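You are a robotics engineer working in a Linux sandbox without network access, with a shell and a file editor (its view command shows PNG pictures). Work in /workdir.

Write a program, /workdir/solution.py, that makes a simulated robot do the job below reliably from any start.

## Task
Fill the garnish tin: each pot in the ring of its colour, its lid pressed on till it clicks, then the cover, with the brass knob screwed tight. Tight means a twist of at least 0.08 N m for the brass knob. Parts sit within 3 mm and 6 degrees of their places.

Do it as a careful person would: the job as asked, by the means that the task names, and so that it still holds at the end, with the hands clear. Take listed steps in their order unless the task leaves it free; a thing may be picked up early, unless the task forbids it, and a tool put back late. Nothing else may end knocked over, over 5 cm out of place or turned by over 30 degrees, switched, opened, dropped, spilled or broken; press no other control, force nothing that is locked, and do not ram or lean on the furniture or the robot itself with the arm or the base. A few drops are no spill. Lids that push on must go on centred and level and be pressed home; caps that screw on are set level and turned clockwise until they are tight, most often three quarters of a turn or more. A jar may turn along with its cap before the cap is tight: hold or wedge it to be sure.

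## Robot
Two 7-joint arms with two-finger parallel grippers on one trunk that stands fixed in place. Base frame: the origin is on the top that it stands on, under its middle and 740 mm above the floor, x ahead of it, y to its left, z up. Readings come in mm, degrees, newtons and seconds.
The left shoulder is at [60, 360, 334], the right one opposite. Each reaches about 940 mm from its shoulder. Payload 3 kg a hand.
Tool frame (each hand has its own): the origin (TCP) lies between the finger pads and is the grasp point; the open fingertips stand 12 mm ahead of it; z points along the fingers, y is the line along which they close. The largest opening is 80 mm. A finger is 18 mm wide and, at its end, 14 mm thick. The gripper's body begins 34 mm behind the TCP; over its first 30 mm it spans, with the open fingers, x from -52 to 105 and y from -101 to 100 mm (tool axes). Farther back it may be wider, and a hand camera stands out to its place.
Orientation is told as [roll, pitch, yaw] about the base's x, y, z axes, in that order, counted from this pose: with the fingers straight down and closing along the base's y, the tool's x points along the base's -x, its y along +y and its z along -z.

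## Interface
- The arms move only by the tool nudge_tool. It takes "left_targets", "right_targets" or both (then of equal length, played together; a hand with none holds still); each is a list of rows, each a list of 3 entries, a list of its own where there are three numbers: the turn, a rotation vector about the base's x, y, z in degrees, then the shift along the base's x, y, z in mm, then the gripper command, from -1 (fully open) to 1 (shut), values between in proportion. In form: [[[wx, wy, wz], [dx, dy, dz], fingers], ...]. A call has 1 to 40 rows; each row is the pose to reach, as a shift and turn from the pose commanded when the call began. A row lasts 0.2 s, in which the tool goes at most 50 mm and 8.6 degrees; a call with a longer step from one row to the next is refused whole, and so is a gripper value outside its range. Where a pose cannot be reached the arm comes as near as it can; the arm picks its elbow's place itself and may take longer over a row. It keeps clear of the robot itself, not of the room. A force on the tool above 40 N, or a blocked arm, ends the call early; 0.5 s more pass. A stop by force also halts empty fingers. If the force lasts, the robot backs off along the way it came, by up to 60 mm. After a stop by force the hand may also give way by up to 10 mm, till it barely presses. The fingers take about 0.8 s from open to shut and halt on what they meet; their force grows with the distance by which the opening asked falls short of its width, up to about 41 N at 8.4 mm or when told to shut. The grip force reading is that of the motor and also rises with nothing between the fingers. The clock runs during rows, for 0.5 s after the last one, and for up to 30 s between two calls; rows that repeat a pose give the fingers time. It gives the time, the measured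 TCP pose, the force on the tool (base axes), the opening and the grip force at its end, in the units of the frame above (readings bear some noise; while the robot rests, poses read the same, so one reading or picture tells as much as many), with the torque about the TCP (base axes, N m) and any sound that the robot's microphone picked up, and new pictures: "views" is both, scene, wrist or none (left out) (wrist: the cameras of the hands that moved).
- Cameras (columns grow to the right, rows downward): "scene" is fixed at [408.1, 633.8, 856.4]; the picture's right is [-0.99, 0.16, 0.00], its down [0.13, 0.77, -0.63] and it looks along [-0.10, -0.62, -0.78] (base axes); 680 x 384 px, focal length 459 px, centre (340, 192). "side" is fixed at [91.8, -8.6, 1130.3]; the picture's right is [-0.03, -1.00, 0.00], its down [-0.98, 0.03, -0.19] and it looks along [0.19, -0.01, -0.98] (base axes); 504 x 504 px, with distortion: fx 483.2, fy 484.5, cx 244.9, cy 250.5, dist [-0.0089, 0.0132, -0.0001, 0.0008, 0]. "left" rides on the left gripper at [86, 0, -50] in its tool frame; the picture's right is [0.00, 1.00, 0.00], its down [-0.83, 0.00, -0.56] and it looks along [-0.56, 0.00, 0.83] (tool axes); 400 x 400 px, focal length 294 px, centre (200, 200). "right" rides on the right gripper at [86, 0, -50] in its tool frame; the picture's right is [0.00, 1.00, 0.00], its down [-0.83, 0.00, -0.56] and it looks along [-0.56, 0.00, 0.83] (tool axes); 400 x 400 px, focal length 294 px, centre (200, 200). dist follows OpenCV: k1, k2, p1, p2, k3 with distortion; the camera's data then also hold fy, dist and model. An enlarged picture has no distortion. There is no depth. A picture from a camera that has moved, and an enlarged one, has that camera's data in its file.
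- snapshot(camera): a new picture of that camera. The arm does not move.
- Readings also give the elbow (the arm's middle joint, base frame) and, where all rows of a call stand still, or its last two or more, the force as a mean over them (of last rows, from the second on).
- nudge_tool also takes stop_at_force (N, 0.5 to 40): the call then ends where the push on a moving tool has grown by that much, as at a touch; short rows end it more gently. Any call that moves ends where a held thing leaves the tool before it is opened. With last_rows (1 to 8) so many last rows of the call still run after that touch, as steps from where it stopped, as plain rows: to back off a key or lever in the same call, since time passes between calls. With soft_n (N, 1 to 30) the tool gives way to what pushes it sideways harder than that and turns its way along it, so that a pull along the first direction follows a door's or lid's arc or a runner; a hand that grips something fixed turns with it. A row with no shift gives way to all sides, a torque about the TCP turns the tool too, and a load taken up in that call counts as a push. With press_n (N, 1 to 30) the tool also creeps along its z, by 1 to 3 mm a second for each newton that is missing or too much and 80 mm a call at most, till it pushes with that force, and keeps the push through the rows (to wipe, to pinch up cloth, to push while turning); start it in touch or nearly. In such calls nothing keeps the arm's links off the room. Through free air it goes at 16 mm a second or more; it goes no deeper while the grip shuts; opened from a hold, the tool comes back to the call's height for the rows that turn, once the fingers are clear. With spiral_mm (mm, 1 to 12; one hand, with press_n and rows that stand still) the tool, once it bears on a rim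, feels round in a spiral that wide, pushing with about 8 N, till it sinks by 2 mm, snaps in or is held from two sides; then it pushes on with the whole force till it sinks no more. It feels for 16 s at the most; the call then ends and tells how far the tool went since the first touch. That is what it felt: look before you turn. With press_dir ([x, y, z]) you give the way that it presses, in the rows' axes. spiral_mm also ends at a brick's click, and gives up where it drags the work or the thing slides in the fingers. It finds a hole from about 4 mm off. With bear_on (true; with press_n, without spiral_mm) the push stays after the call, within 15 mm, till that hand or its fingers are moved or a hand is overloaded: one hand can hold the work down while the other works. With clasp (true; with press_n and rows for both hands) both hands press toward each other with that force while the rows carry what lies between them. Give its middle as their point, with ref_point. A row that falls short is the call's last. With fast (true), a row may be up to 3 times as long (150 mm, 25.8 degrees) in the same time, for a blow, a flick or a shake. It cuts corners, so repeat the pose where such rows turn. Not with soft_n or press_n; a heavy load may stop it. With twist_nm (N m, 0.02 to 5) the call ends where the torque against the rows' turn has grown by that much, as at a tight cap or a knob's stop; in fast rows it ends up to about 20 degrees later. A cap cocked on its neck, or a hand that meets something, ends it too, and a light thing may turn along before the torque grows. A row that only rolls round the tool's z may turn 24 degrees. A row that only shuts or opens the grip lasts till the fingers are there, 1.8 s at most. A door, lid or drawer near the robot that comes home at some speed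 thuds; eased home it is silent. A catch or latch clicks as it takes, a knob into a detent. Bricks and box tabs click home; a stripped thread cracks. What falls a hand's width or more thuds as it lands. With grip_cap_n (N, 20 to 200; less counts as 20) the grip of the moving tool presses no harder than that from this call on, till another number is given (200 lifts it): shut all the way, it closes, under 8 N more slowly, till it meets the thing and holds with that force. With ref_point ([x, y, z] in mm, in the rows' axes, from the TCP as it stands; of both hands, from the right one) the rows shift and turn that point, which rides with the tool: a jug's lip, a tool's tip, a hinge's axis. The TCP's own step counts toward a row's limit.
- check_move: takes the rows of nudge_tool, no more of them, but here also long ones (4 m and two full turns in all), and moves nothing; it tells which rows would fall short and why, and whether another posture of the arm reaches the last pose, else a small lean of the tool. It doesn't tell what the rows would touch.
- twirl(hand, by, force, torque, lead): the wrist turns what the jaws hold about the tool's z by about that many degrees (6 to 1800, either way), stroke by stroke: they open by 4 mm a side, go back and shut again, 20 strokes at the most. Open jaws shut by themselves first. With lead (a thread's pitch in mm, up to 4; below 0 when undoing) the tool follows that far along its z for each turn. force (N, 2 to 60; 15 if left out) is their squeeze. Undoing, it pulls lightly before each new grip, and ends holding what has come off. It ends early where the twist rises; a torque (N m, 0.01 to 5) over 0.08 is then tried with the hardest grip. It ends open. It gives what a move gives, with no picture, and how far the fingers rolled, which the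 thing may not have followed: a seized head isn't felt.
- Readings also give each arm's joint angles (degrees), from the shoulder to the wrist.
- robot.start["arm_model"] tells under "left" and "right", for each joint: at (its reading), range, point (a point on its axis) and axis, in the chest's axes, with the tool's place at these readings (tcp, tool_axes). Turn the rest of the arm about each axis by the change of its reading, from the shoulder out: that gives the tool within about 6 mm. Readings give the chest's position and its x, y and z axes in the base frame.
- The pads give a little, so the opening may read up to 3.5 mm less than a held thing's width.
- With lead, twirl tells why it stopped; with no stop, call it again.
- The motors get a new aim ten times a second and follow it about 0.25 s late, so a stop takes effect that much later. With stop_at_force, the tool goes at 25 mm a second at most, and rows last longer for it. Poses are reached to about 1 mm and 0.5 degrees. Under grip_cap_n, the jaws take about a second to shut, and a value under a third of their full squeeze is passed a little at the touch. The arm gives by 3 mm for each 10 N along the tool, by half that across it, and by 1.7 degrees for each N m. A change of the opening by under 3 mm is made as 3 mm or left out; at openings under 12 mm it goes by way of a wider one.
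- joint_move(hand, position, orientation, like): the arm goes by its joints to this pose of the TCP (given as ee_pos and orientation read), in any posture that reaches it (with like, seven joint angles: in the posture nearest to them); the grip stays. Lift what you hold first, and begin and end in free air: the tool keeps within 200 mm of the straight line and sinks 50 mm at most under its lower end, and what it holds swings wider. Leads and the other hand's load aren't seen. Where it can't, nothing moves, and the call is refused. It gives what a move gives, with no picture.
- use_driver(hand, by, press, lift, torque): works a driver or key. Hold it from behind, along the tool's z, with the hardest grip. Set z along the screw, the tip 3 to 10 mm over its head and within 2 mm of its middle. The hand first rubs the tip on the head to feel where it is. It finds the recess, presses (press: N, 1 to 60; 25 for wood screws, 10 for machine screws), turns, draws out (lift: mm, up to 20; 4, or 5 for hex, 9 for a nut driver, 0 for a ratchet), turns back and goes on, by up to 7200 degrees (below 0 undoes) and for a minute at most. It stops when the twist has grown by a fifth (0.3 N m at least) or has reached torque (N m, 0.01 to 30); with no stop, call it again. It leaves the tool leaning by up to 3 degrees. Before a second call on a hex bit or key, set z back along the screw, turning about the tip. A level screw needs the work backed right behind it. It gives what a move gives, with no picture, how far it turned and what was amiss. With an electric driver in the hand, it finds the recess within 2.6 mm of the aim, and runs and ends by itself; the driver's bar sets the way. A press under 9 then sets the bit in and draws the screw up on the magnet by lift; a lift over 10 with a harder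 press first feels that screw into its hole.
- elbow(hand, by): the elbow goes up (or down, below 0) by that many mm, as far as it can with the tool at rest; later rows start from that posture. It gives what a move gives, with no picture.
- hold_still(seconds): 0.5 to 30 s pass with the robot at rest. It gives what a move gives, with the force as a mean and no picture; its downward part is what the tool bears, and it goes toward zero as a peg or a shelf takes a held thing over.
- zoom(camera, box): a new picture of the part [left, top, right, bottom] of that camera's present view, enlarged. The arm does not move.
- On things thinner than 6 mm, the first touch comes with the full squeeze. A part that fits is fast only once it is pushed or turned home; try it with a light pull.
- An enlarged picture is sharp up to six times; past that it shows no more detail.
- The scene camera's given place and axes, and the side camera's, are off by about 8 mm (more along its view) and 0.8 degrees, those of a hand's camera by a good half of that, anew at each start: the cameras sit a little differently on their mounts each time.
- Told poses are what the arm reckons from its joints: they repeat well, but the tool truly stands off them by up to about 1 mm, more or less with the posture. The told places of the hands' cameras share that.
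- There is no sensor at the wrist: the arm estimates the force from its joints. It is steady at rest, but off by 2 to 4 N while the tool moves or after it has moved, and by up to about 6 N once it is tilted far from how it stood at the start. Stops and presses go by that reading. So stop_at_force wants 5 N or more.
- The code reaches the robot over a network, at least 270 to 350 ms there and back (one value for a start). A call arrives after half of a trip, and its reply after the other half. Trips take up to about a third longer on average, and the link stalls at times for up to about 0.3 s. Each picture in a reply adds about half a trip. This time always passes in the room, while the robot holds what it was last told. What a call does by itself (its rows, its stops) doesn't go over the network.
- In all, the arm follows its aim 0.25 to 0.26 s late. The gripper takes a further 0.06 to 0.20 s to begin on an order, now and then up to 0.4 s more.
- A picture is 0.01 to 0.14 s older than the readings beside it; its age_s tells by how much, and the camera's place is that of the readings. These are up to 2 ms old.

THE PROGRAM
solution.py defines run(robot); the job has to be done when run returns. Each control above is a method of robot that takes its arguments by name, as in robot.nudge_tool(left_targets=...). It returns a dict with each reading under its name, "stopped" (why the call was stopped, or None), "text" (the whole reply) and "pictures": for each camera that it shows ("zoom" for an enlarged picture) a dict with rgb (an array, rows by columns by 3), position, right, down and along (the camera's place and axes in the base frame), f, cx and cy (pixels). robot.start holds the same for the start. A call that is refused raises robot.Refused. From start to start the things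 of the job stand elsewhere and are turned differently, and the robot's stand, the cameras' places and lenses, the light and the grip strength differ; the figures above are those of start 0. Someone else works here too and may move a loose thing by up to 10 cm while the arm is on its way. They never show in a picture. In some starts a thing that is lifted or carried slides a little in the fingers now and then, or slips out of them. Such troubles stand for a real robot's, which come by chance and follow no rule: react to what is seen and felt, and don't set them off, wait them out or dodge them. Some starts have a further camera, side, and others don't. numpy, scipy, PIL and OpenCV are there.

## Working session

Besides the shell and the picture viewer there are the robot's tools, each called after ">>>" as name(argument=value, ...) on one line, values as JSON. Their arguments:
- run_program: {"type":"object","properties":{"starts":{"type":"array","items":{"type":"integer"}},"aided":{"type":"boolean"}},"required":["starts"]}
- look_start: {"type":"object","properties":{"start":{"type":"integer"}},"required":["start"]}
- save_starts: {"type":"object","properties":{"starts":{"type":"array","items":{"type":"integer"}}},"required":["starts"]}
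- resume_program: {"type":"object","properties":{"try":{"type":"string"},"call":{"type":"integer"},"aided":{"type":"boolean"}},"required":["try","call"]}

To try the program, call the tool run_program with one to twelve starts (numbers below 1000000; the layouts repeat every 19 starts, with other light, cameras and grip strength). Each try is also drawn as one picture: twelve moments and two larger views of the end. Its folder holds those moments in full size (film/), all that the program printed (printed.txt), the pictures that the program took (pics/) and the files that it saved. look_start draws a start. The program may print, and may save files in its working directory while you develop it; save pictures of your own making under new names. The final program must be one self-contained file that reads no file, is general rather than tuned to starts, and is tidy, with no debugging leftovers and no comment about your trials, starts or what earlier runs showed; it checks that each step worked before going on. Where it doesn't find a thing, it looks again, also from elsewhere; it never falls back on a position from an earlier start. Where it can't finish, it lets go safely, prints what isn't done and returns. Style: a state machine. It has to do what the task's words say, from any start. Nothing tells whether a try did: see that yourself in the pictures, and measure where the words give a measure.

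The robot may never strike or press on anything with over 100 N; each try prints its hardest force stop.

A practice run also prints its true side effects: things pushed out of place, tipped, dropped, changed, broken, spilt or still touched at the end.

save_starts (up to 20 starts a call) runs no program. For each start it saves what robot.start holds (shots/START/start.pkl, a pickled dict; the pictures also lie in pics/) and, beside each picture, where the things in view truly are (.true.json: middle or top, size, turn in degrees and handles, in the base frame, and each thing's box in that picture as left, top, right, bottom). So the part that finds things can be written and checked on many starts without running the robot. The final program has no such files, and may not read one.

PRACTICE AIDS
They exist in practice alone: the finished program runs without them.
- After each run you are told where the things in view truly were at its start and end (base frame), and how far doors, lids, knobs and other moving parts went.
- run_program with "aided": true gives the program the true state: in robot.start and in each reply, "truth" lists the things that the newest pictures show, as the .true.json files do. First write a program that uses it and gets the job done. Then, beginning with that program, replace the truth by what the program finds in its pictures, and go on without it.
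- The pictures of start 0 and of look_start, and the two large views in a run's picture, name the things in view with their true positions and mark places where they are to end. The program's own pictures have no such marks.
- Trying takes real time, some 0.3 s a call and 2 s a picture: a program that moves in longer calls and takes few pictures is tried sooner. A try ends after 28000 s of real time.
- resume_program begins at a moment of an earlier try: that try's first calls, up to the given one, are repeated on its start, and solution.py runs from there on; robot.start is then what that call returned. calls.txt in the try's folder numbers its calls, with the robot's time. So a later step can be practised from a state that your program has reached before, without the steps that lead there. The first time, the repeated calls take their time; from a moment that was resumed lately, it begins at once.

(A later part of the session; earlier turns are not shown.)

```bash
cd /workdir; cat src/47_fallen.py src/50_drive.py
```

```text
# ---------------------------------------------------------------------------- fallen parts

BRASS = (0.15, -0.75)
# How much of a part's score does not depend on its colour, and how well its outline has to fit.
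COLOUR_BLIND = {"pot": 0.3, "lid": 0.8, "cover": 1.0, "knob": 0.3}
LEAST_FIT = {"pot": 0.2, "lid": 0.17, "cover": 0.2, "knob": 0.2}
MOUTH_GRAIN = 0.9


def likeness(view, thing):
    """For each pixel: how much it looks like that thing; of a lid only the dark stem shows."""
    if thing.kind == "lid":
        size = view.focal / 220.0
        dip = cv2.GaussianBlur(view.green, (0, 0), 11 * size) - cv2.GaussianBlur(view.green, (0, 0), 2 * size)
        return np.clip(2 * dip, 0, 1) * view.open
    hue = cv2.GaussianBlur(chroma(view.image), (0, 0), 1.0)
    shade = np.array(BRASS if thing.kind == "knob" else COLOURS.get(thing.colour, COLOURS["white"]))
    nearest = shade * np.clip(hue @ shade / (shade @ shade), 0.8, 1.5)[..., None]
    return np.exp(-0.5 * (norm(hue - nearest) / 0.2) ** 2).astype(np.float32) * view.open


def body_match(view, layers, kind, feet, axes):
    """For each placing of a thing: how well each cylinder's outline lies along edges, and how much is in view."""
    place, frame = view.camera()
    feet, axes = ((feet - place) @ frame).astype(np.float32), (axes @ frame).astype(np.float32)
    level = -(feet * axes).sum(1, keepdims=True)
    toward = -feet - level * axes
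    across = norm(toward)[:, None] + 1e-6
    u = toward / across
    basis = np.stack([feet, axes, u, np.cross(axes, u)], 2)
    cos, sin = heading(np.arange(11.25, 360, 22.5)).T.astype(np.float32)
    matches = []
    for radius, low, high in BODIES[kind]:
        graze = np.minimum(radius / across, 1)
        side = np.sqrt(1 - graze ** 2) * np.repeat(np.float32([-1, 1]), 4)
        along = np.tile(np.linspace(low, high, 9, dtype=np.float32)[1::2], 2)
        points = np.zeros((len(feet), 4, 40), np.float32)
        points[:, 0], points[:, 1] = 1, np.r_[np.full(16, low), np.full(16, high), along]
        points[:, 2:, :32] = radius * np.tile([cos, sin], 2)
        points[:, 2, 32:], points[:, 3, 32:] = radius * graze, radius * side
        steps = np.zeros((4, 40), np.float32)
        steps[2:, :32], steps[1, 32:] = radius * np.pi / 8 * np.tile([-sin, cos], 2), (high - low) / 4
        shows = np.hstack([(level < low) | (cos > graze), (level > high) | (cos > graze), side != 0])
        (x, y, z), (dx, dy, dz) = np.moveaxis(basis @ points, 1, 0), np.moveaxis(basis @ steps, 1, 0)
        z = np.maximum(z, 20)
        x, y = x / z, y / z
        dx, dy = dx - x * dz, dy - y * dz
        length = np.hypot(dx, dy) + 1e-6
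        column, row = (np.float32(view.focal) * w + np.float32(c) for w, c in zip((x, y), view.middle))
        seen = cv2.remap(layers, column, row, cv2.INTER_LINEAR)
        response = (seen[..., 0] * (dy * dy - dx * dx) - seen[..., 1] * 2 * dx * dy) / length
        total = (length * shows).sum(1)
        matches.append([(response * shows).sum(1) / total, (seen[..., 2] * length * shows).sum(1) / total])
    return np.moveaxis(matches, 1, 0)


def hide_outline(view, kind, foot):
    """Leave the edges of a known thing out of the view."""
    points, tangents = outline(view, kind, foot)
    half = 0.075 * norm(points[:, :2] - foot[:2])[:, None] * tangents
    if view.depth(foot) > 60:
        dashes = view.project(np.stack([points - half, points + half], 1))
        cv2.polylines(view.open, dashes.astype(np.int32), False, 0, 4)
        vars(view).pop("edges", None)
    if kind == "lid":
        view.hide([foot + [0.0, 0.0, 15.0]], [9.0])


def grain(views, foot, axis):
    """How rough the top of a pot so placed looks beside the pictures' noise; the garnish is, the bottom is not."""
    middle = foot + 35.0 * axis
    disc = middle + Patch(np.zeros(2), 11.0, 1.0).xy @ square_to(axis)
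    evidence = []
    for view in views:
        detail = norm(cv2.GaussianBlur(view.image, (0, 0), 0.8) - cv2.GaussianBlur(view.image, (0, 0), 1.8))
        shown = max(unit(view.camera()[0] - middle) @ axis - 0.35, 0) * view.sample(view.open, disc).mean()
        roughness = np.log(np.median(view.sample(detail, disc)) / np.percentile(detail, 25) + 0.1)
        evidence.append((shown * (roughness - MOUTH_GRAIN), shown))
    return pooled(evidence, 0.1)


class Seeker:
    """Finds a part that may lie any way round, by stirring and sifting a swarm of guesses.

    A guess is an axis and a heart: the middle of the last of the part's cylinders."""
    ROUNDS = ((3000, 3.0), (2000, 2.5), (1000, 2.0), (600, 1.5), (400, 1.2), (200, 0.9), (100, 0.6), (100, 0.3))

    def __init__(self, views, thing, room):
        self.views, self.kind, self.room = views, thing.kind, room
        radius, low, high = BODIES[thing.kind][-1]
        self.heart = (low + high) / 2
        self.extent = np.hypot(thing.shape.radius, self.heart)
        self.likes = [cv2.GaussianBlur(np.dstack([likeness(view, thing), view.open]), (0, 0), radius / 3)
                      for view in views]
        self.table = ndimage.binary_dilation(room.ever_bare, iterations=2)
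        self.random = np.random.default_rng(0)

    def colour(self, hearts):
        return pooled((view.sample(like, hearts.reshape(-1, 100, 3)).reshape(-1, 2).T
                       for view, like in zip(self.views, self.likes)), 1.0)

    def resting_z(self, axes):
        return lowest_point(self.kind, axes) + self.heart * axes[:, 2]

    def perched(self, hearts):
        return self.room.parts_gap(hearts) < self.extent

    def on_table(self, hearts):
        return ndimage.map_coordinates(self.table, ((hearts[:, :2] - GRID_ORIGIN[:2]) / CELL).T, order=0)

    def fit(self, hearts, axes, blur):
        layers = [cv2.GaussianBlur(view.edges, (0, 0), blur) for view in self.views]
        chunks = np.array_split(np.stack([hearts - self.heart * axes, axes]), 1 + len(axes) // 2000, 1)
        return np.concatenate([
            pooled((body_match(view, layer, self.kind, *chunk) for view, layer in zip(self.views, layers)), 1.5).mean(0)
            for chunk in chunks])

    def score(self, hearts, axes, blur):
        over = hearts[:, 2] - self.resting_z(axes)
        borne = (over > -3) & ((over < 3) | self.perched(hearts)) & self.on_table(hearts)
        return self.fit(hearts, axes, blur) * (COLOUR_BLIND[self.kind] + self.colour(hearts)) * borne

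    def first_guesses(self, xy, reach, count=150000):
        hearts = np.r_[xy, 50.0] + self.random.uniform(-1, 1, (5 * count, 3)) * [reach, reach, 45.0]
        weight = (self.colour(hearts) ** 3 + 0.003) * ((hearts[:, 2] < 30) | self.perched(hearts))
        hearts = hearts[self.random.choice(len(hearts), count, p=weight / weight.sum())]
        axes = unit(self.random.normal(0, 1, (count, 3)))
        hearts[:, 2] = np.maximum(hearts[:, 2] * self.perched(hearts), self.resting_z(axes))
        return hearts, axes

    def find(self, xy, reach):
        """The part's foot and axis, within reach of xy, and how well its outline fits there."""
        hearts, axes = self.first_guesses(xy, reach)
        for keep, blur in self.ROUNDS:
            order = np.argsort(-self.score(hearts, axes, blur))
            niches = np.c_[hearts / (2.5 * blur), axes * 4 / blur].round()[order]
            best = np.resize(order[np.sort(np.unique(niches, axis=0, return_index=True)[1])], keep)
            stir = blur * self.random.normal(0, 1, (2, 16, keep, 3))
            stir[:, 0] = 0.0
            hearts = (hearts[best] + stir[0]).reshape(-1, 3)
            axes = unit(axes[best] + stir[1] / max(BODIES[self.kind][0][0], 15)).reshape(-1, 3)
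            axes[-keep:] *= -1
        best = self.score(hearts, axes, 0.3).argmax()
        heart, axis = hearts[best], axes[best]
        fit = self.fit(heart[None], axis[None], 0.3)[0]
        if self.kind == "pot":
            axis = max(axis, -axis, key=lambda way: grain(self.views, heart - self.heart * way, way))
        return heart - self.heart * axis, axis, fit

# ---------------------------------------------------------------------------- moving the arms

class Arms:
    """The robot's controls, in poses and postures, with its latest readings."""

    def __init__(self, robot, room):
        self.robot, self.room = robot, room
        self.reading = robot.start
        self.asked = {hand: FULL_OPEN for hand in HANDS}
        self.mount = {hand: np.zeros(6) for hand in HANDS}
        self.clicked = False
        self.random = np.random.default_rng(0)

    def call(self, control, **arguments):
        try:
            reply = getattr(self.robot, control)(**arguments)
        except self.robot.Refused as refusal:
            raise Refusal(f"{control} was refused: {refusal}") from refusal
        if "left_ee_pos" in reply:
            self.reading = reply
        self.clicked |= any(line.startswith("heard") and ("snap" in line or "click" in line)
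                            for line in reply["text"].splitlines())
        return reply

    def read(self, hand, name):
        return np.array(self.reading[f"{hand}_{name}"], float)

    def joints(self, hand):
        return self.read(hand, "joint angles")

    def axes(self, hand):
        turn = Rotation.from_euler("xyz", self.read(hand, "orientation"), degrees=True)
        return turn.as_matrix() @ DOWN

    def pose(self, hand, near_yaw=None):
        """The measured pose; unless told otherwise, its yaw counts the wrist's full turns too."""
        if near_yaw is None:
            near_yaw = SIDE[hand] * self.joints(hand) @ [1, 0, 1, 0, -1, 0, -1]
        return pose_from(self.read(hand, "ee_pos"), self.axes(hand), near_yaw)

    def look(self, hand):
        picture = self.call("snapshot", camera=hand)["pictures"][hand]
        joints = {arm: self.joints(arm) for arm in HANDS}
        return View(picture, hand, self.mount[hand], joints, self.read(hand, "opening"))

    # Straight moves

    def rows(self, hand, turns, shifts):
        fingers = 1 - 2 * self.asked[hand] / FULL_OPEN
        return {f"{hand}_targets": [[w.tolist(), d.tolist(), fingers] for w, d in zip(turns, shifts)]}

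    def rows_to(self, hand, path):
        turns = Rotation.from_matrix(axes_of(path) @ self.axes(hand).T).as_rotvec(degrees=True)
        return self.rows(hand, turns, path[:, :3] - self.read(hand, "ee_pos"))

    def can_follow(self, hand, corners):
        path = subdivide([self.pose(hand, corners[0][3]), *corners], 120.0, 30.0)
        path = path[np.linspace(0, len(path) - 1, min(len(path), 40)).round().astype(int)]
        return "fall short" not in self.call("check_move", **self.rows_to(hand, path))["text"]

    def nudge(self, hand, *corners, step=40.0, turn=7.5, rest=0, **options):
        """Go through the poses in straight lines; gives the last reply."""
        path = subdivide([self.pose(hand, corners[0][3]), *corners], step, turn)
        path = np.vstack([path] + [path[-1]] * rest)
        for rows in np.array_split(path, int(np.ceil(len(path) / (40 if options else 20)))):
            reply = self.call("nudge_tool", **self.rows_to(hand, rows), **options)
            if reply["stopped"] or norm(self.read(hand, "ee_pos") - rows[-1, :3]) > 5:
                break
        return reply

    def move(self, hand, *corners, **options):
        """Go through the poses in free air and make sure of arriving."""
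        reply = self.nudge(hand, *corners, rest=1, **options)
        miss = self.pose(hand, corners[-1][3]) - corners[-1]
        if reply["stopped"] or norm(miss[:3]) > 2.5 or norm(miss[3:]) > 2.5:
            raise Trouble(f"the {hand} hand did not arrive ({reply['stopped'] or 'out of reach'})")

    def lift(self, hand, dz=0.0, rest=1, **options):
        """Go straight up by dz, then stay for some rows; gives the reply."""
        count = int(dz // 25) + 1
        shifts = np.outer(np.minimum(np.arange(1, count + rest + 1) / count, 1), [0.0, 0.0, dz])
        return self.call("nudge_tool", **self.rows(hand, 0 * shifts, shifts), **options)

    def rise(self, hand, z):
        if self.pose(hand)[2] < z - 3:
            self.lift(hand, z - self.pose(hand)[2])

    def set_fingers(self, hand, opening, **options):
        self.asked[hand] = opening
        self.lift(hand, rest=3, **options)
        return float(self.read(hand, "opening"))

    def feel_toward(self, hand, pose, beyond=0.0, step=5.0, force=8):
        """Go gently to the pose, or beyond, but stop at a touch; gives how far above it the hand ends."""
        height = np.inf
        for _ in range(4):
            reply = self.nudge(hand, shifted(pose, dz=-beyond), step=step, rest=1, stop_at_force=force)
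            if "left the tool" in (reply["stopped"] or ""):
                raise Trouble("the part slipped out of the fingers")
            before, height = height, self.pose(hand)[2] - pose[2]
            if not reply["stopped"] or height < beyond / 2 or before - height < 0.6:
                break
        return height

    def touch_down(self, hand, pose):
        """Lower the load until it bears; gives how far above the pose that is."""
        if self.pose(hand)[2] > pose[2] + 12 and self.feel_toward(hand, shifted(pose, dz=8.0)) > 2:
            return self.pose(hand)[2] - pose[2]
        return self.feel_toward(hand, pose, beyond=4.0, step=2.0, force=6)

    def press(self, hand, force, **options):
        """Push along the fingers, then take the push off again."""
        self.lift(hand, rest=8, press_n=force, **options)
        self.ease(hand)

    def ease(self, hand):
        push = self.read(hand, "ft_force")[2]
        if push > 4:
            self.lift(hand, 0.3 * (push - 2))

    # Moves by the joints

    def gaps(self, hand, q):
        return self.room.gaps(hand, np.atleast_2d(q), self.joints(OTHER[hand]), finger_balls(self.asked[hand]))

    def swing_is_clear(self, hand, a, b, least):
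        q = np.linspace(a, b, 3 + int(abs(b - a).max() / 4))
        tool = joint_frames(hand, q)[1][:, 6]
        stray = norm(tool - np.linspace(tool[0], tool[-1], len(q))).max()
        if stray > 160 or tool[:, 2].min() < tool[[0, -1], 2].min() - 30:
            return False
        centres, radii = arm_balls(hand, q, finger_balls(self.asked[hand]))
        lowest = (centres[..., 2] - radii)[:, MOVING_BALLS].min(1)
        if lowest.min() < min(lowest[0] - 8, 80):
            return False
        from_ends = np.minimum(abs(q - a).max(1), abs(q - b).max(1))
        return (self.gaps(hand, q) > np.minimum(least + 0.5 * from_ends[:, None], (3.0, 25.0, 25.0))).all()

    def ways(self, hand, start, goal):
        """Chains of postures from start to goal along which the arm touches nothing."""
        least = self.gaps(hand, np.array([start, goal])).min(0) - 2

        def clear(a, b):
            return self.swing_is_clear(hand, a, b, least)

        def stopovers(a, b, count):
            share = self.random.uniform(0.1, 0.9, (count, 1))
            lift = self.random.uniform(0, 1, (count, 1)) * [0, -40, 0, -10, 0, 35, 0]
            q = a + share * (b - a) + lift + self.random.normal(0, 12, (count, 7))
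            q = q[joint_slack(q) > 6]
            return q[np.argsort(norm(q - a) + norm(q - b))]

        if clear(start, goal):
            yield [goal]
        for via in stopovers(start, goal, 60):
            if clear(start, via) and clear(via, goal):
                yield [via, goal]
        middle = (start + goal) / 2
        firsts = list(itertools.islice((q for q in stopovers(start, middle, 120) if clear(start, q)), 10))
        lasts = list(itertools.islice((q for q in stopovers(middle, goal, 120) if clear(q, goal)), 10))
        for first, last in itertools.product(firsts, lasts):
            if clear(first, last):
                yield [first, last, goal]

    def swing(self, hand, goal):
        """Go to a posture round whatever is in the way; tells whether the arm got there."""
        for attempt in range(3):
            way = next(itertools.islice(self.ways(hand, self.joints(hand), goal), attempt, None), None)
            try:
                for q in way or ():
                    axes, origins = joint_frames(hand, q)
                    angles = Rotation.from_matrix(axes[6] @ DOWN).as_euler("xyz", degrees=True)
                    reply = self.call("joint_move", hand=hand, position=origins[6].tolist(),
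                                      orientation=angles.tolist(), like=q.tolist())
                    if reply["stopped"]:
                        raise Trouble(f"the {hand} arm was stopped on its way ({reply['stopped']})")
                return way is not None
            except Refusal:
                continue
        return False

    def park(self, hand):
        """Fold the arm away to its side; from a cramped place it first rises."""
        for _ in range(3):
            if abs(self.joints(hand) - PARKED).max() < 12 or self.swing(hand, PARKED):
                return
            self.lift(hand, 60.0)
        raise Trouble(f"the {hand} arm found no way to its resting place")

    def reach(self, hand, pose):
        """Bring the empty hand to the pose in its easiest posture; tells whether that could be done."""
        q = postures(hand, pose)
        if len(q):
            q = q[(self.gaps(hand, q) > (3.0, 15.0, 15.0)).all(1)]
        return len(q) > 0 and self.swing(hand, q[awkwardness(q).argmin()])
```

```bash
cd /workdir; cat src/55_plan.py
```

```text
# ---------------------------------------------------------------------------- planning

HOVER_Z = 110.0
CARRY_CLEARANCE = 48.0
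LOOK_Z = {"pot": 110.0, "lid": 110.0, "cover": 150.0, "knob": 135.0}
TILTS = ((0,), (12, -12), (24, -24), (34, -34), (44,), (54,))
# Gaps to the robot, the parts and the furniture: near a part, on the way, and what may be given up.
NEAR_GAPS = np.array([0.0, 4.0, 4.0])
WAY_GAPS = np.array([0.0, 10.0, 12.0])
SLACKS = np.array([(0.0, 0.0, 0.0), (6.0, 2.0, 20.0), (12.0, 3.0, 20.0), (26.0, 5.0, 20.0)])
# A fallen part is let go leaning by one of these angles at most. It rights itself from the
# first four; from the next two an upturned one falls onto its side.
LEANS = (6.0, 22.0, 34.0, 44.0, 104.0, 118.0, 180.0)
RESCUE_TILTS = (0, 12, -12, 24, -24, 34, 44)


@dataclass
class Grip:
    """A hand's pose at a part, the jaws' opening, the widths they may shut to, and the tilt for letting go."""
    hand: str
    pose: np.ndarray
    opening: float
    widths: tuple
    last_tilt: float
    cost: float = 0.0


@dataclass
class Plan:
    """How a thing is fetched: the posture at the hover, the way down to it, and the way on.

    The route leads from over the grip to the pose in which the thing is let go: in the tin,
    or else `aside`."""
    thing: Thing
    grip: Grip
    posture: np.ndarray
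    descent: list
    route: list
    aside: bool


def grip_height(shape, tilt):
    """How far over its foot a part is gripped, so that leaning fingers stay as high as upright ones."""
    cos, sin = heading(abs(tilt))
    return shape.grip_z + 9 * sin - 12 * (1 - cos)


def standing_grips(thing, tilts):
    shape = thing.shape
    widths = (shape.grip_width - 3, shape.grip_width + 3)
    return [Grip(hand, make_pose(thing.xy, grip_height(shape, tilt), yaw, tilt), shape.opening, widths, tilt)
            for hand, tilt, yaw in itertools.product(HANDS, tilts, range(0, 360, 15))]


def fallen_grips(thing, most_lean, least_z):
    """The grips on a fallen part after which the hand can lean so that the part leans no more than that."""
    shape, (foot, axis) = thing.shape, thing.lie
    by_stem = thing.kind == "cover" or (thing.kind == "lid" and lean_of(axis) < 100)
    radius, low, high = max(BODIES[thing.kind])
    last_tilts = np.array(sorted(range(-26, 48, 2), key=abs), float)
    grips = []
    for tilt, yaw in itertools.product(RESCUE_TILTS, bearing(axis) + np.arange(0, 360, 15)):
        held = axis @ axes_of(make_pose(foot, 0.0, yaw, tilt))
        leans = lean_of(rot_y(last_tilts) @ DOWN @ held)
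        askew = abs(held[1])
        if leans.min() > most_lean or (by_stem and (askew > 0.3 or held[2] > 0.1)):
            continue
        if by_stem:
            place = foot + axis * grip_height(shape, lean_of(-held))
            width, opening = shape.grip_width + 3, shape.opening - 4
        else:
            place = foot + axis * (low + high) / 2 + 3 * UP
            place[2] = max(place[2], foot[2] - lowest_point(thing.kind, axis) + 19, least_z)
            width = 2 * radius * np.sqrt(1 - askew ** 2) + (high - low) * askew
            opening = width + 9
        last_tilt = last_tilts[(leans <= most_lean).argmax()]
        cost = 3 * askew * np.sqrt(1.1 - askew ** 2) + (abs(tilt) + abs(last_tilt)) / 80
        grips += [Grip(hand, np.r_[place, yaw, tilt], opening, (7.0, width + 3), last_tilt, cost) for hand in HANDS]
    return grips


def in_hand(thing, grip):
    """The foot and axis of a gripped part in the tool's frame."""
    foot, axis = thing.placing
    return np.array([foot - grip.pose[:3], axis]) @ axes_of(grip.pose)


def load_balls(thing, grip):
    """Balls that cover the shut fingers and the lower edge of their load; both edges, if it has fallen."""
    radius, (foot, axis) = thing.shape.radius, in_hand(thing, grip)
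    angles = np.linspace(0, 360, int(radius / 4) + 3, endpoint=False)
    edge = foot + (radius - 7) * heading(angles) @ square_to(axis)
    heights = {7.0, max(max(BODIES[thing.kind])[2] - 7, 7.0) if thing.lie else 7.0}
    balls = [(6, *(ball + z * axis), 8) for ball in edge for z in heights]
    return np.vstack([finger_balls(grip.widths[1] - 3), balls])


def set_down_poses(thing, grip, xy):
    """The poses in which the gripped part just touches the table at that spot."""
    foot, axis = in_hand(thing, grip) @ (rot_y(grip.last_tilt) @ DOWN).T
    z = max(lowest_point(thing.kind, axis) - foot[2], 17.0) if thing.lie else grip.pose[2]
    return [make_pose(xy, z, yaw, grip.last_tilt) for yaw in range(0, 360, 45)]


def goals_for(kind, tin, ring):
    """The poses in which a part sits in its place at a ring with room for the fingers."""
    turns = range(0, 360, 30)
    if kind == "pot":
        turns = (0, 180) if ring else range(0, 360, 60)
    elif kind == "lid" and ring:
        turns = (0, 30, 150, 180, 210, 330)
    z = SEAT[kind] + SHAPES[kind].grip_z
    return [make_pose(ring_centres(tin)[ring], z, tin[2] + 60 * (ring - 1) + turn) for turn in turns]


class Planner:
    """Finds grips and ways for one arm while the other is parked."""

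    def __init__(self, room):
        self.room = room
        self.slack = SLACKS[0]
        self.failures, self.bad_spots = [], []

    def rule_out(self, plan):
        """Do not try this grip, or one much like it, again."""
        self.failures.append(plan.grip)

    def ruled_out(self, grip):
        return any(grip.hand == bad.hand and grip.pose[4] == bad.pose[4] and norm(grip.pose[:3] - bad.pose[:3]) < 10
                   and abs(wrap(grip.pose[3] - bad.pose[3])) < 20 for bad in self.failures)

    def posture(self, thing, grip, pose):
        """The best posture for a pose with the fingers open for a grip, and what it costs."""
        q = postures(grip.hand, pose)
        q = q[np.argsort(awkwardness(q))[:24]]
        if not len(q):
            return None, np.inf
        gaps = self.room.gaps(grip.hand, q, PARKED, finger_balls(grip.opening), [thing])
        cost = awkwardness(q) + np.maximum(1 - gaps / 25, 0) ** 2 @ [1, 2, 2]
        cost[(gaps < NEAR_GAPS - self.slack).any(1)] = np.inf
        return q[cost.argmin()], cost.min()

    def passable(self, hand, q, corners, extra, ignore, margins):
        """The posture at the end of a path that the arm can follow without touching, or None."""
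        path = subdivide(corners, 25.0, 10.0)
        trace = follow(hand, q, path)
        if trace is None:
            return None
        gaps = self.room.gaps(hand, np.vstack([q, trace]), PARKED, extra, ignore)
        at_first = gaps[0] - 1.5 + 0.1 * norm(path[:, :2] - corners[0][:2])[:, None]
        return trace[-1] if (gaps[1:] >= np.minimum(margins - self.slack, at_first)).all() else None

    def usable(self, thing, grips, favourite):
        """Those of the grips that an arm can take, the best first."""
        costs = [np.inf if self.ruled_out(grip) else
                 self.posture(thing, grip, grip.pose)[1] + grip.cost + 0.3 * (grip.hand != favourite)
                 + (norm(thing.xy - SHOULDER[grip.hand][:2]) / 720) ** 6 for grip in grips]
        return [grips[index] for index in np.argsort(costs) if costs[index] < np.inf]

    def descent(self, thing, grip):
        """A clear way down to a grip, and the postures at its top and at its end."""
        above = shifted(grip.pose, dz=max(thing.top + 26 - grip.pose[2], 18.0))
        outward = bearing(thing.xy - SHOULDER[grip.hand][:2])
        hovers = []
        for offset, turn in ((0, 0), (30, 0), (60, 0), (30, 180), (40, 90), (40, -90)):
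            xy = grip.pose[:2] + offset * heading(outward + turn)
            hover = make_pose(xy, max(HOVER_Z, above[2] + 35), *grip.pose[3:])
            q, cost = self.posture(thing, grip, hover)
            hovers.append((cost + offset / 60, hover, q))
            if hovers[0][0] < 0.6:
                break
        for cost, hover, q in sorted(hovers, key=lambda entry: entry[0])[:3]:
            if cost == np.inf:
                break
            corners = [hover, above, grip.pose]
            low = self.passable(grip.hand, q, corners, finger_balls(grip.opening), [thing], NEAR_GAPS)
            if low is not None:
                return corners, q, low
        return None, None, None

    def route(self, thing, grip, q, descent, goals):
        """A way from the grip to one of the goals, straight or round the arm's foot, and low if it can be."""
        hand, (hover, above, _) = grip.hand, descent
        load = load_balls(thing, grip)
        way_gaps = WAY_GAPS + [0.7 * self.slack[0], 0.0, 0.0]
        for z in (hover[2],) if thing.lie else (grip.pose[2] + CARRY_CLEARANCE, hover[2]):
            start = above + (hover - above) * (z - above[2]) / (hover[2] - above[2])
            lifted = self.passable(hand, q, [grip.pose, above, start], load, [thing], NEAR_GAPS)
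            if lifted is None:
                break
            for corners, goal, tins in self.courses(thing, hand, start, goals):
                end = self.passable(hand, lifted, corners, load, [thing], way_gaps)
                if end is not None:
                    end = self.passable(hand, end, [corners[-1], goal], load, [thing, *tins], NEAR_GAPS)
                if end is not None and joint_slack(end) > 6:
                    return [above, *corners, goal]
        return None

    def courses(self, thing, hand, start, goals):
        """Lines from the start to over a goal, which climb only to get over the tin."""
        base, tin = SHOULDER[hand][:2], self.room.things[0]
        first, last = bearing(start[:2] - base), bearing(goals[0][:2] - base)
        tins = [tin] if norm(tin.xy - goals[0][:2]) < 80 else []
        turned = [shifted(goal, turn=start[3] + wrap(goal[3] - start[3]) + extra - goal[3])
                  for goal in goals for extra in (-360, 0, 360)]
        turned.sort(key=lambda goal: abs(goal[3] - start[3] - last + first))
        for radius, lateness, goal in itertools.product((0, 360, 450), (1, 3), turned[:5]):
            arc = base + radius * heading(np.linspace(first, last, 2 + int(abs(last - first) / 25)))
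            bends = [make_pose(xy, start[2], *start[3:]) for xy in [*arc[:-1 if radius else 0], goal[:2]]]
            corners = np.vstack([start, subdivide([start, *bends], 30.0)])
            share = np.cumsum(norm(np.diff(corners[:, :2], axis=0)) + 1e-6)
            to_tin = norm(corners[1:, :2] - tin.xy) - tin.shape.radius - thing.shape.radius
            corners[1:, 2] = np.interp(to_tin, [20, 70], [max(LOOK_Z[thing.kind], start[2]), start[2]])
            corners[1:, 3:] += np.outer((share / share[-1]) ** lateness, goal[3:] - start[3:])
            yield list(corners), goal, tins

    def free_spots(self, thing, hand, near):
        """Bare places where a thing can be put down and gripped afresh, the handiest first."""
        radius = thing.shape.radius
        points = at_level(GRID_XY, 15.0)
        clear = np.minimum(self.room.parts_gap(points, [thing]), self.room.furniture_gap(points) - 40) - radius
        reach = {arm: norm(GRID_XY - SHOULDER[arm][:2]) for arm in HANDS}
        good = ((ndimage.distance_transform_edt(self.room.bare) * CELL > radius + 15) & (clear > 22)
                & (np.minimum(*reach.values()) > 270) & (reach[hand] > 350) & (reach[hand] < 680)
                & (norm(GRID_XY) > radius + 190))
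        cost = norm(GRID_XY - near) - 4 * np.minimum(clear, 80)
        spots = []
        for xy in GRID_XY[good][np.argsort(cost[good])]:
            if len(spots) < 5 and all(norm(xy - spot) > 80 for spot in spots + self.bad_spots):
                spots.append(xy)
        return spots

    def handy_spots(self, thing, hand, goals):
        """The free spots from which an upright hand can take the thing on to the goals."""
        candidates, spots = self.free_spots(thing, hand, thing.xy), []
        origin, thing.lie = (thing.xy, thing.lie), None
        for thing.xy in candidates:
            if len(spots) < 3 and self.fetch(thing, goals, standing_grips(thing, (0,)), hand):
                spots.append(thing.xy)
        thing.xy, thing.lie = origin
        return spots

    def fetch(self, thing, goals, grips, favourite):
        """A plan to take a thing to one of the goals; if it has fallen or the fingers lean, to a free spot."""
        spots, tries = {}, dict.fromkeys(HANDS, 0)
        for grip in self.usable(thing, grips, favourite):
            tries[grip.hand] += 1
            corners, high, low = self.descent(thing, grip) if tries[grip.hand] <= 8 else (None,) * 3
            if corners is None:
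                continue
            aside = bool(thing.lie or grip.pose[4])
            if aside and grip.hand not in spots:
                spots[grip.hand] = self.handy_spots(thing, grip.hand, goals)
            for ends in [set_down_poses(thing, grip, xy) for xy in spots[grip.hand]] if aside else [goals]:
                route = self.route(thing, grip, low, corners, ends)
                if route:
                    return Plan(thing, grip, high, corners, route, aside)
        return None

    def choose(self, wishes, favourite):
        """A plan for the first of the wishes, each a thing and its goals, that is easiest to meet."""
        for self.slack, tilts in itertools.product(SLACKS, TILTS):
            for thing, goals in wishes:
                plan = self.fetch(thing, goals, standing_grips(thing, tilts), favourite)
                if plan:
                    return plan
        return None

    def rescue(self, thing, goals, favourite):
        """A plan to take a fallen part to a free spot, and to leave it there as upright as can be."""
        tin = self.room.things[0]
        least_z = 34.0 * (norm(thing.xy - tin.xy) < tin.shape.radius)
        for slacks in (SLACKS[:2], SLACKS[2:]):
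            for lean, self.slack in itertools.product(LEANS, slacks):
                plan = self.fetch(thing, goals, fallen_grips(thing, lean, least_z), favourite)
                if plan:
                    return plan
        return None
```

```bash
cd /workdir; sed -n 1,290p src/60_job.py
```

```text
# ---------------------------------------------------------------------------- the job

# Where the right hand looks over the table from; the left hand's poses mirror these.
SURVEY = np.array([
    (130, -680, 370, 90, 10), (340, -620, 370, 150, 10), (400, -520, 370, 50, 10),
    (430, -230, 370, 20, 10), (380, -330, 370, 180, 14), (260, -110, 370, 200, 10),
    (520, -40, 370, 180, 14), (590, -300, 370, 180, 14), (560, -600, 370, 155, 14)], float)
# Looks round a place: yaw, height, and how far the hand stands back from it.
TIN_LOOKS = ((170, 150, 20), (90, 230, 60), (60, 150, 20), (-20, 150, 20))
SEARCH_LOOKS = ((180, 200, 15), (90, 200, 15), (0, 200, 15), (-90, 200, 15))
SEARCH_REACH = 140.0
TIGHT_TWIST, KNOB_PUSH, LONGEST_STROKE = 0.3, 12, 270.0
CARRY_STEP, FIRM_GRIP = 16.0, 200
MOST_STEPS, MOST_TROUBLES, MOST_SURVEYS, MOST_SEARCHES = 400, 25, 5, 25


class Job:
    """The state machine: each state is a method that does one step and gives the next state."""

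    def __init__(self, robot):
        self.room = Room()
        self.arms = Arms(robot, self.room)
        self.planner = Planner(self.room)
        self.hand = "right"
        self.views, self.stock = [], []
        self.tin = None
        self.ring_colours = []
        self.shown = ["ring"] * 7
        self.covered = self.knob_on = self.tight = False
        self.plan = self.ring = self.seat = self.held = self.lost = self.strokes = None
        self.surveys = self.searches = self.troubles = 0

    def run(self):
        state, steps = self.survey, 0
        while state and steps < MOST_STEPS and self.troubles < MOST_TROUBLES:
            steps += 1
            try:
                state = state()
            except Trouble as trouble:
                print(f"Trouble: {trouble}.")
                self.troubles += 1
                state = self.recover
        self.finish()

    # What is known

    def wanted(self):
        """How many parts of each kind are still to go in, in the order of the job."""
        return {"pot": self.shown.count("ring"), "lid": 7 - self.shown.count("lid"),
                "cover": int(not self.covered), "knob": int(not self.knob_on)}

    def ring_for(self, thing):
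        if thing.kind == "pot":
            return self.ring_colours.index(thing.colour)
        return self.shown.index("pot") if thing.kind == "lid" else 0

    def set_tin(self, tin):
        self.tin = tin
        others = [thing for thing in self.room.things if thing.kind not in TINS]
        self.room.things = [Thing("closed tin" if self.covered else "tin", tin[:2]), *others]
        self.room.contents = [(tin[:2], 100.0, 63.0 if self.covered else 10.0)] + [
            (foot[:2], radius, foot[2] + top) for kind, foot in self.fitted() if kind != "ring"
            for radius, _, top in BODIES[kind]]

    def fitted(self):
        """The kind and the foot of all that is in or on the tin."""
        stack = ["ring", "pot", "lid"]
        inside = [(kind, np.r_[xy, SEAT[kind]]) for xy, top in zip(ring_centres(self.tin), self.shown)
                  for kind in stack[:stack.index(top) + 1]]
        return inside + [("cover", np.r_[self.tin[:2], SEAT["cover"]])] * self.covered

    def note_fitted(self, kind):
        if kind in ("pot", "lid"):
            self.shown[self.ring] = kind
        self.covered |= kind == "cover"
        self.knob_on |= kind == "knob"
        self.surveys = 0
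        self.set_tin(self.tin)

    def lose(self, thing):
        """Note that it is no longer known how that part lies."""
        self.room.things = [other for other in self.room.things if other is not thing]
        self.lost = thing

    def spot_tin(self, views, patch):
        """Find the tin wherever it is on the patch; its turn is taken to have changed little."""
        xy, score = spot_tin(views, patch, "cover" if self.covered else self.shown[0])
        if score < 0.25:
            raise Trouble("the tin is not to be seen")
        turn = 0.0 if self.tin is None else self.tin[2]
        if not self.covered:
            seen = tin_turn(views, xy, [TOP_CIRCLE[top] for top in set(self.shown[1:])])
            turn += (seen - turn + 30) % 60 - 30
        if self.tin is None or norm(xy - self.tin[:2]) > 10:
            self.set_tin(np.r_[xy, turn])

    def track_tin(self, view):
        """Bring the tin's place up to date from a close look; tells whether it was there."""
        if self.covered:
            xy, score = locate(view, "cover", self.tin[:2], SEAT["cover"], 12.0)
            tin = np.r_[xy, self.tin[2]]
        else:
            tin, score = locate_tin(view, self.tin, self.shown, 12.0)
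        if score > LEAST_MATCH:
            self.set_tin(tin)
        return score > LEAST_MATCH

    def take_over(self, hand):
        """Make that hand the working one, with the other arm out of the way."""
        self.arms.park(OTHER[hand])
        self.hand = hand

    def look_round(self, hand, xy, looks):
        """Views of a place from several sides, as many as that hand can take."""
        self.take_over(hand)
        self.arms.set_fingers(hand, FULL_OPEN)
        views = []
        for yaw, z, back in looks:
            ways = SIDE[hand] * (yaw + np.array([0, 30, -30]))
            poses = (make_pose(xy - back * heading(way), z + up, way) for up in (0, 60) for way in ways)
            if any(self.arms.reach(hand, pose) for pose in poses):
                views.append(self.arms.look(hand))
        return views

    def search_views(self, xy, looks):
        """Views round a place, by the handier arm first, in which all that is known is left out."""
        views = []
        for hand in sorted(HANDS, key=lambda hand: abs(norm(xy - SHOULDER[hand][:2]) - 480) - 100 * (hand == self.hand)):
            if len(views) <= len(looks) // 2:
                views += self.look_round(hand, xy, np.multiply(looks, [SIDE[hand], 1, 1]))
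        known = self.fitted() + [(thing.kind, thing.placing[0]) for thing in self.room.things]
        for view, (kind, foot) in itertools.product(views, known):
            hide_outline(view, "tin" if kind in TINS else kind, foot)
        return views

    def seek(self, xy):
        """Look round a place for the lost part, and more closely at what may be it; tells whether it is found."""
        thing, views = self.lost, self.search_views(xy, SEARCH_LOOKS)
        for _ in range(3 if len(views) > 1 else 0):
            foot, axis, fit = Seeker(views, thing, self.room).find(xy, SEARCH_REACH)
            if fit < 0.7 * LEAST_FIT[thing.kind]:
                break
            middle = foot + axis * thing.shape.height / 2
            close = self.search_views(middle[:2], [(bearing(axis) + turn, middle[2] + 115, 45) for turn in (0, 180)])
            foot, axis, fit = Seeker(views + close, thing, self.room).find(middle[:2], 15.0)
            if fit > LEAST_FIT[thing.kind]:
                self.note_found(foot, axis)
                return True
            for view in views:
                view.hide([middle], [20.0])
        return False

    def note_found(self, foot, axis):
        """Sort out whether the lost part is in its place, stands on the table or has fallen."""
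        thing, self.lost = self.lost, None
        off = foot - np.r_[ring_centres(self.tin)[self.ring], SEAT[thing.kind]]
        level = lean_of(axis) < 7
        if (level and norm(off[:2]) < 3.5 and -4 < off[2] < (10 if thing.kind == "knob" else 3.5)
                and (thing.kind != "lid" or self.arms.clicked)):
            self.note_fitted(thing.kind)
            return
        thing.xy = foot[:2] + axis[:2] * thing.shape.height / 2
        stands = level and foot[2] < 5 and norm(thing.xy - self.tin[:2]) > 100
        thing.lie = None if stands else (foot, axis)
        self.room.things.append(thing)
        self.room.set_heights(carve(self.views, self.room.things + self.stock)[0])

    # States: finding things

    def survey(self):
        """Look over the whole table with both hands, from other places each time."""
        self.surveys += 1
        if self.surveys > MOST_SURVEYS:
            return None
        arms, self.views = self.arms, []
        for hand in HANDS:
            arms.rise(hand, 390.0 if self.tin is None else 170.0)
        for hand in (self.hand, OTHER[self.hand]):
            self.take_over(hand)
            arms.set_fingers(hand, FULL_OPEN)
            poses = SURVEY + bool(self.surveys > 1 or self.ring_colours) * arms.random.uniform(-1, 1, SURVEY.shape) * [50, 50, 0, 25, 0]
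            poses = poses * [1, SIDE[hand], 1, SIDE[hand], 1]
            self.views += [arms.look(hand) for pose in poses if arms.reach(hand, pose)]
        mark_table(self.views)
        self.spot_tin(self.views, Patch(TABLE_MIDDLE, TABLE_HALF, 4.0))
        return self.take_stock if self.ring_colours else self.calibrate

    def calibrate(self):
        """Look at the empty tin from all sides, to learn the cameras' mounts and the rings' colours."""
        arms, close = self.arms, []
        self.room.set_heights(carve(self.views, self.room.things)[0])
        for hand in (self.hand, OTHER[self.hand]):
            views = self.look_round(hand, self.tin[:2], TIN_LOOKS)
            arms.mount[hand][:] = 0.0
            tin, share = calibrate(views, self.tin[:2]) if len(views) > 2 else (None, 0.0)
            if share < 0.5:
                arms.mount[hand][:] = 0.0
                raise Trouble(f"the {hand} camera could not be calibrated on the tin")
            self.set_tin(tin)
            close += views
        self.ring_colours = name_colours([ring_tint(close, xy) for xy in ring_centres(self.tin)], list(COLOURS))
        self.views += close
        mark_table(self.views)
        return self.take_stock

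    def take_stock(self):
        """Find the loose parts in the survey, and map what else stands about."""
        tin = self.room.things[0]
        parts = find_parts(self.views, tin, self.wanted())
        pots = [part for part in parts if part.kind == "pot"]
        if pots:
            missing = [colour for colour, top in zip(self.ring_colours, self.shown) if top == "ring"]
            for pot, colour in zip(pots, name_colours([pot_tint(self.views, pot.xy) for pot in pots], missing)):
                pot.colour = colour
        self.room.things = [tin, *parts]
        heights, self.room.bare = carve(self.views, self.room.things)
        self.room.set_heights(heights)
        self.room.ever_bare = self.room.ever_bare | self.room.bare
        self.stock = [replace(thing) for thing in self.room.things]
        if self.lost and sum(part.kind == self.lost.kind for part in parts) < self.wanted()[self.lost.kind]:
            return self.search_widely
        self.lost = None
        return self.choose

    def search(self):
        """Look for the lost part round its last place, however it may lie."""
        self.searches += 1
        if self.searches > MOST_SEARCHES:
            return None
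        self.arms.rise(self.hand, 150.0)
        return self.choose if self.seek(self.lost.xy) else self.survey

    def search_widely(self):
        """Look farther afield for a lost part that the survey has missed as well."""
        places = self.lost.xy + np.vstack([np.zeros(2), 200.0 * heading(np.arange(0, 360, 60))])
        if not any(self.seek(xy) for xy in places if xy[0] > 0):
            print(f"The {self.lost.kind} is not to be found; looking again.")
            return self.survey
        return self.choose

    # States: moving one part

    def choose(self):
        """Plan the next part: the middle pot, the other pots, the lids, the cover, the knob."""
        kind = next((kind for kind, count in self.wanted().items() if count), None)
        if kind is None:
            return self.return_to_knob
        things = [thing for thing in self.room.things if thing.kind == kind]
        things.sort(key=lambda thing: norm(thing.xy - [400.0, -300.0 * SIDE[self.hand]]))
        wishes = [(thing, goals_for(kind, self.tin, self.ring_for(thing))) for thing in things]
        middle = [wish for wish in wishes if kind == "pot" and self.ring_for(wish[0]) == 0]
        fallen = next((wish for wish in wishes if wish[0].lie), None)
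        self.plan = (self.planner.rescue(*fallen, self.hand) if fallen else
                     self.planner.choose(middle, self.hand) or self.planner.choose(wishes, self.hand))
        if self.plan is None and fallen:
            self.lose(fallen[0])
            raise Trouble(f"there is no room to grip the fallen {kind}")
        if self.plan is None:
            print(f"No {kind} is {'within reach' if things else 'to be seen'}; looking again.")
            return self.survey
        self.ring = self.ring_for(self.plan.thing)
        return self.approach

    def sight(self, reach):
        """Look closely at the standing part that is to be gripped; gives how far it is from where it was."""
        thing = self.plan.thing
        if thing.lie:
            return 0.0
        view = self.arms.look(self.hand)
        xy, score = locate(view, thing.kind, thing.xy, 0.0, reach)
        if score < LEAST_MATCH or (thing.kind == "pot" and grain([view], np.r_[xy, 0.0], UP) < -0.2):
            self.lose(thing)
            raise Trouble(f"the {thing.kind} does not stand where it was")
        change, thing.xy = xy - thing.xy, xy
        self.plan.descent[1:] = [shifted(pose, *change) for pose in self.plan.descent[1:]]
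        self.plan.route[0] = self.plan.descent[1]
        return norm(change)

    def approach(self):
        """Hover over the part and see exactly where it is."""
        arms, plan = self.arms, self.plan
        self.take_over(plan.grip.hand)
        arms.set_fingers(self.hand, plan.grip.opening)
        if arms.swing(self.hand, plan.posture):
            if self.sight(14.0) > 6:
                return self.choose
            if arms.can_follow(self.hand, plan.descent[1:] + plan.route):
                return self.grasp
        self.planner.rule_out(plan)
```

```bash
cd /workdir; sed -n 290,560p src/60_job.py
```

```text
        self.planner.rule_out(plan)
        return self.choose

    def grasp(self):
        """Go down to the part, see that it is still there, and grip it."""
        arms, plan, thing = self.arms, self.plan, self.plan.thing
        arms.move(self.hand, plan.descent[1])
        if self.sight(8.0) > 3:
            arms.move(self.hand, plan.descent[0])
            return self.approach
        arms.move(self.hand, plan.descent[1])
        arms.clicked = False
        short = arms.feel_toward(self.hand, plan.descent[2])
        if short < (10.0 if thing.lie else 2.5):
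            arms.ease(self.hand)
            if plan.grip.widths[0] < arms.set_fingers(self.hand, 0.0, grip_cap_n=FIRM_GRIP) < plan.grip.widths[1]:
                self.held = thing
                self.room.things.remove(thing)
                return self.carry
        self.planner.rule_out(plan)
        self.lose(thing)
        arms.set_fingers(self.hand, plan.grip.opening)
        arms.move(self.hand, *plan.descent[1::-1])
        raise Trouble(f"the fingers did not get hold of the {thing.kind}")

    def carry(self):
        self.arms.move(self.hand, *self.plan.route[:-1], step=CARRY_STEP)
        self.seat = self.plan.route[-1].copy()
        return self.put_aside if self.plan.aside else self.aim

    def height_over(self, pose):
        """How far the held part is above where that pose would put it, allowing for a slide."""
        here = self.arms.pose(self.hand)
        if here[2] - pose[2] < 2.5:
            return here[2] - pose[2]
        foot = here[:3] - [0.0, 0.0, self.plan.descent[2][2]]
        return here[2] - pose[2] - load_slide(self.arms.look(self.hand), self.held.kind, foot)

    def let_go(self, opening):
        self.arms.ease(self.hand)
        self.arms.set_fingers(self.hand, opening)
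        self.held = None

    def leave(self):
        """Let go of the part on the table; if it had fallen, it is not known how it comes to lie."""
        thing = self.held
        thing.xy = self.arms.pose(self.hand)[:2]
        self.let_go(self.plan.grip.opening)
        self.room.things.append(thing)
        if thing.lie:
            self.lose(thing)

    def put_aside(self):
        """Put the part down on a free spot, to grip it afresh."""
        height = self.arms.touch_down(self.hand, self.seat)
        if height > 15 if self.held.lie else self.height_over(self.seat) > 3.5:
            self.planner.bad_spots.append(self.seat[:2])
            raise Trouble(f"something lies where the {self.held.kind} was to be put down")
        self.leave()
        self.arms.rise(self.hand, HOVER_Z)
        return self.search if self.lost else self.choose

    def aim(self):
        """From over the tin, see exactly where the part has to go."""
        kind, view, pose = self.held.kind, self.arms.look(self.hand), self.arms.pose(self.hand, self.seat[3])
        if kind != "cover":
            hide_load(view, kind, pose)
        if not self.track_tin(view):
            raise Trouble("the tin is not where it was")
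        xy = ring_centres(self.tin)[self.ring]
        if kind in ("pot", "lid"):
            top = self.shown[self.ring]
            seen, score = locate(view, top, xy, SEAT[top], 2.0)
            xy = xy + np.clip(seen - xy, -1.0, 1.0) * (score > LEAST_MATCH)
        self.seat = min(goals_for(kind, self.tin, self.ring), key=lambda goal: abs(wrap(goal[3] - pose[3])))
        self.seat[:2], self.seat[3] = xy, pose[3] + wrap(self.seat[3] - pose[3])
        self.arms.move(self.hand, make_pose(xy, pose[2], self.seat[3]))
        return {"pot": self.set_in, "lid": self.press_on, "cover": self.set_in, "knob": self.start_thread}[kind]

    def set_in(self):
        """Lower a pot into its ring, or the cover onto the tin."""
        self.arms.touch_down(self.hand, self.seat)
        height = self.height_over(self.seat)
        if 2.5 < height < 14:
            self.arms.press(self.hand, 8, spiral_mm=4)
            height = self.height_over(self.seat)
        if height > 2.5:
            raise Trouble(f"the {self.held.kind} does not go down into place")
        return self.check

    def press_on(self):
        """Press a lid onto its pot until it clicks."""
        arms = self.arms
        arms.clicked = False
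        height = arms.touch_down(self.hand, self.seat)
        if height < 12:
            first = {"spiral_mm": 3} if height > 2.4 and not arms.clicked else {}
            for force, options in ((22, first), (30, {}), (30, {"spiral_mm": 4})):
                arms.press(self.hand, force, **options)
                if arms.clicked:
                    return self.check
        raise Trouble("the lid does not click")

    def check(self):
        """Let go, and see that the part sits in its place."""
        thing, kind = self.held, self.held.kind
        self.let_go(thing.shape.release)
        self.arms.rise(self.hand, LOOK_Z[kind])
        view = self.arms.look(self.hand)
        if kind != "cover":
            self.track_tin(view)
        place = ring_centres(self.tin)[self.ring]
        xy, score = locate(view, kind, place, SEAT[kind], 8.0)
        if score < LEAST_MATCH or norm(xy - place) > 3:
            thing.xy = place
            self.lose(thing)
            raise Trouble(f"the {kind} does not sit in its place")
        if kind == "cover":
            self.tin = np.r_[xy, self.tin[2]]
        self.note_fitted(kind)
        return self.choose

    # States: the knob

    def stroke_range(self):
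        """The yaws at which a clockwise stroke about the knob can begin and has to end."""
        arms, ends = self.arms, []
        for way in (1, -1):
            q, pose = arms.joints(self.hand), arms.pose(self.hand)
            for _ in range(22):
                trace = follow(self.hand, q, [shifted(pose, turn=15 * way)])
                if (trace is None or joint_slack(trace[0]) < min(16, joint_slack(q) - 1)
                        or (arms.gaps(self.hand, trace)[0, ::2] < 5).any()):
                    break
                q, pose = trace[0], shifted(pose, turn=15 * way)
            ends.append(pose[3])
        spare = max(ends[0] - ends[1] - LONGEST_STROKE, 0) / 2
        return ends[0] - spare, ends[1] + spare

    def wind_up(self, xyz):
        """Turn the hand back to where a stroke begins."""
        goal = np.r_[xyz, self.strokes[0], 0.0]
        self.arms.nudge(self.hand, (self.arms.pose(self.hand) + goal) / 2, goal, turn=20.0)
        self.arms.move(self.hand, goal)

    def stroke(self):
        """Turn the knob clockwise, pushing so that cover and tin stay; tells whether it took the twist."""
        arms = self.arms
        arms.lift(self.hand, rest=4, press_n=KNOB_PUSH)
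        pose = arms.pose(self.hand)
        goal = np.r_[pose[:3], self.strokes[1], 0.0]
        reply = arms.nudge(self.hand, (pose + goal) / 2, goal, rest=1, press_n=KNOB_PUSH, twist_nm=TIGHT_TWIST)
        self.seat[2] = arms.pose(self.hand)[2]
        arms.ease(self.hand)
        return "torque grew" in (reply["stopped"] or "")

    def start_thread(self):
        """Set the knob on the stud and give it a first turn."""
        arms, home = self.arms, self.seat[2]
        self.strokes = self.stroke_range()
        self.wind_up(np.r_[self.seat[:2], LOOK_Z["knob"]])
        if arms.touch_down(self.hand, make_pose(self.seat[:2], home + 7.0, self.strokes[0])) > 2:
            arms.press(self.hand, 8, spiral_mm=4)
        if arms.pose(self.hand)[2] - home > 9:
            raise Trouble("the knob does not go onto the stud")
        self.seat[:2] = arms.pose(self.hand)[:2]
        self.stroke()
        self.note_fitted("knob")
        self.let_go(self.held.shape.release)
        return self.tighten

    def tighten(self):
        """Turn the knob stroke by stroke until it takes the twist, then see that it is down."""
        arms, shape = self.arms, SHAPES["knob"]
        stops = 0
        for _ in range(24):
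            self.wind_up(self.seat[:3])
            if abs(arms.set_fingers(self.hand, 0.0, grip_cap_n=FIRM_GRIP) - shape.grip_width) > 3:
                self.knob_on = False
                self.lose(Thing("knob", self.tin[:2]))
                raise Trouble("the knob is not between the fingers")
            stops = stops + 1 if self.stroke() else 0
            arms.set_fingers(self.hand, shape.release)
            if stops == 2:
                return self.check_knob
        raise Trouble("the knob does not get tight")

    def check_knob(self):
        """See that the knob sits down on the cover."""
        self.arms.rise(self.hand, LOOK_Z["knob"])
        view = self.arms.look(self.hand)
        self.track_tin(view)
        xy, score = locate(view, "knob", self.tin[:2], SEAT["knob"], 8.0)
        if score < LEAST_MATCH or norm(xy - self.tin[:2]) > 3:
            raise Trouble("the knob is not down on the cover")
        self.tight = True
        return None

    def return_to_knob(self):
        """Put the fingers round the knob that is on the stud."""
        arms = self.arms
        for hand, yaw in itertools.product((self.hand, OTHER[self.hand]), (0, 60, -60)):
            self.take_over(hand)
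            arms.set_fingers(hand, SHAPES["knob"].opening)
            if arms.reach(hand, make_pose(self.tin[:2], LOOK_Z["knob"], yaw)) and self.track_tin(arms.look(hand)):
                self.seat[:2], self.seat[3] = self.tin[:2], arms.pose(hand)[3]
                arms.move(hand, make_pose(self.seat[:2], LOOK_Z["knob"], self.seat[3]))
                if arms.feel_toward(hand, self.seat) < 2.5:
                    self.strokes = self.stroke_range()
                    return self.tighten
        raise Trouble("the knob cannot be reached")

    # States: trouble and the end

    def holds(self):
        """Whether the fingers, given time to shut, still have their load between them."""
        return self.arms.set_fingers(self.hand, 0.0) > self.plan.grip.widths[0] - 2

    def take_back(self):
        """Carry the held part back along its route and stand it where it came from."""
        arms, plan = self.arms, self.plan
        way = plan.route[:-1]
        here = arms.pose(self.hand)
        nearest = int(np.argmin([norm(pose[:2] - here[:2]) for pose in way]))
        arms.rise(self.hand, way[nearest][2])
        arms.move(self.hand, *way[nearest::-1], step=CARRY_STEP)
        arms.touch_down(self.hand, plan.descent[2])
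        self.leave()
        arms.move(self.hand, *plan.descent[1::-1])

    def recover(self):
        """Free the hand, and look afresh."""
        arms = self.arms
        if self.held and self.holds():
            self.take_back()
        elif self.held:
            self.held.xy = arms.pose(self.hand)[:2]
            self.lose(self.held)
            self.held = None
        elif self.plan and not arms.asked[self.hand]:
            self.let_go(self.plan.thing.shape.release)
        return self.search if self.lost else self.survey

    def finish(self):
        """Get the hand free and clear, and tell what is not done."""
        try:
            if self.held:
                below = self.arms.pose(self.hand)
                below[2] = self.held.shape.grip_z
                self.arms.touch_down(self.hand, below)
                self.leave()
            self.arms.rise(self.hand, 250.0)
        except Trouble as trouble:
            print(f"Trouble: {trouble}.")
        left = [f"{count} {kind}" for kind, count in self.wanted().items() if count]
        left += [] if self.tight else ["tightening the knob"]
        print(f"Not done: {', '.join(left)}." if left else "The tin is filled, covered and screwed tight.")


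def run(robot):
    Job(robot).run()
```

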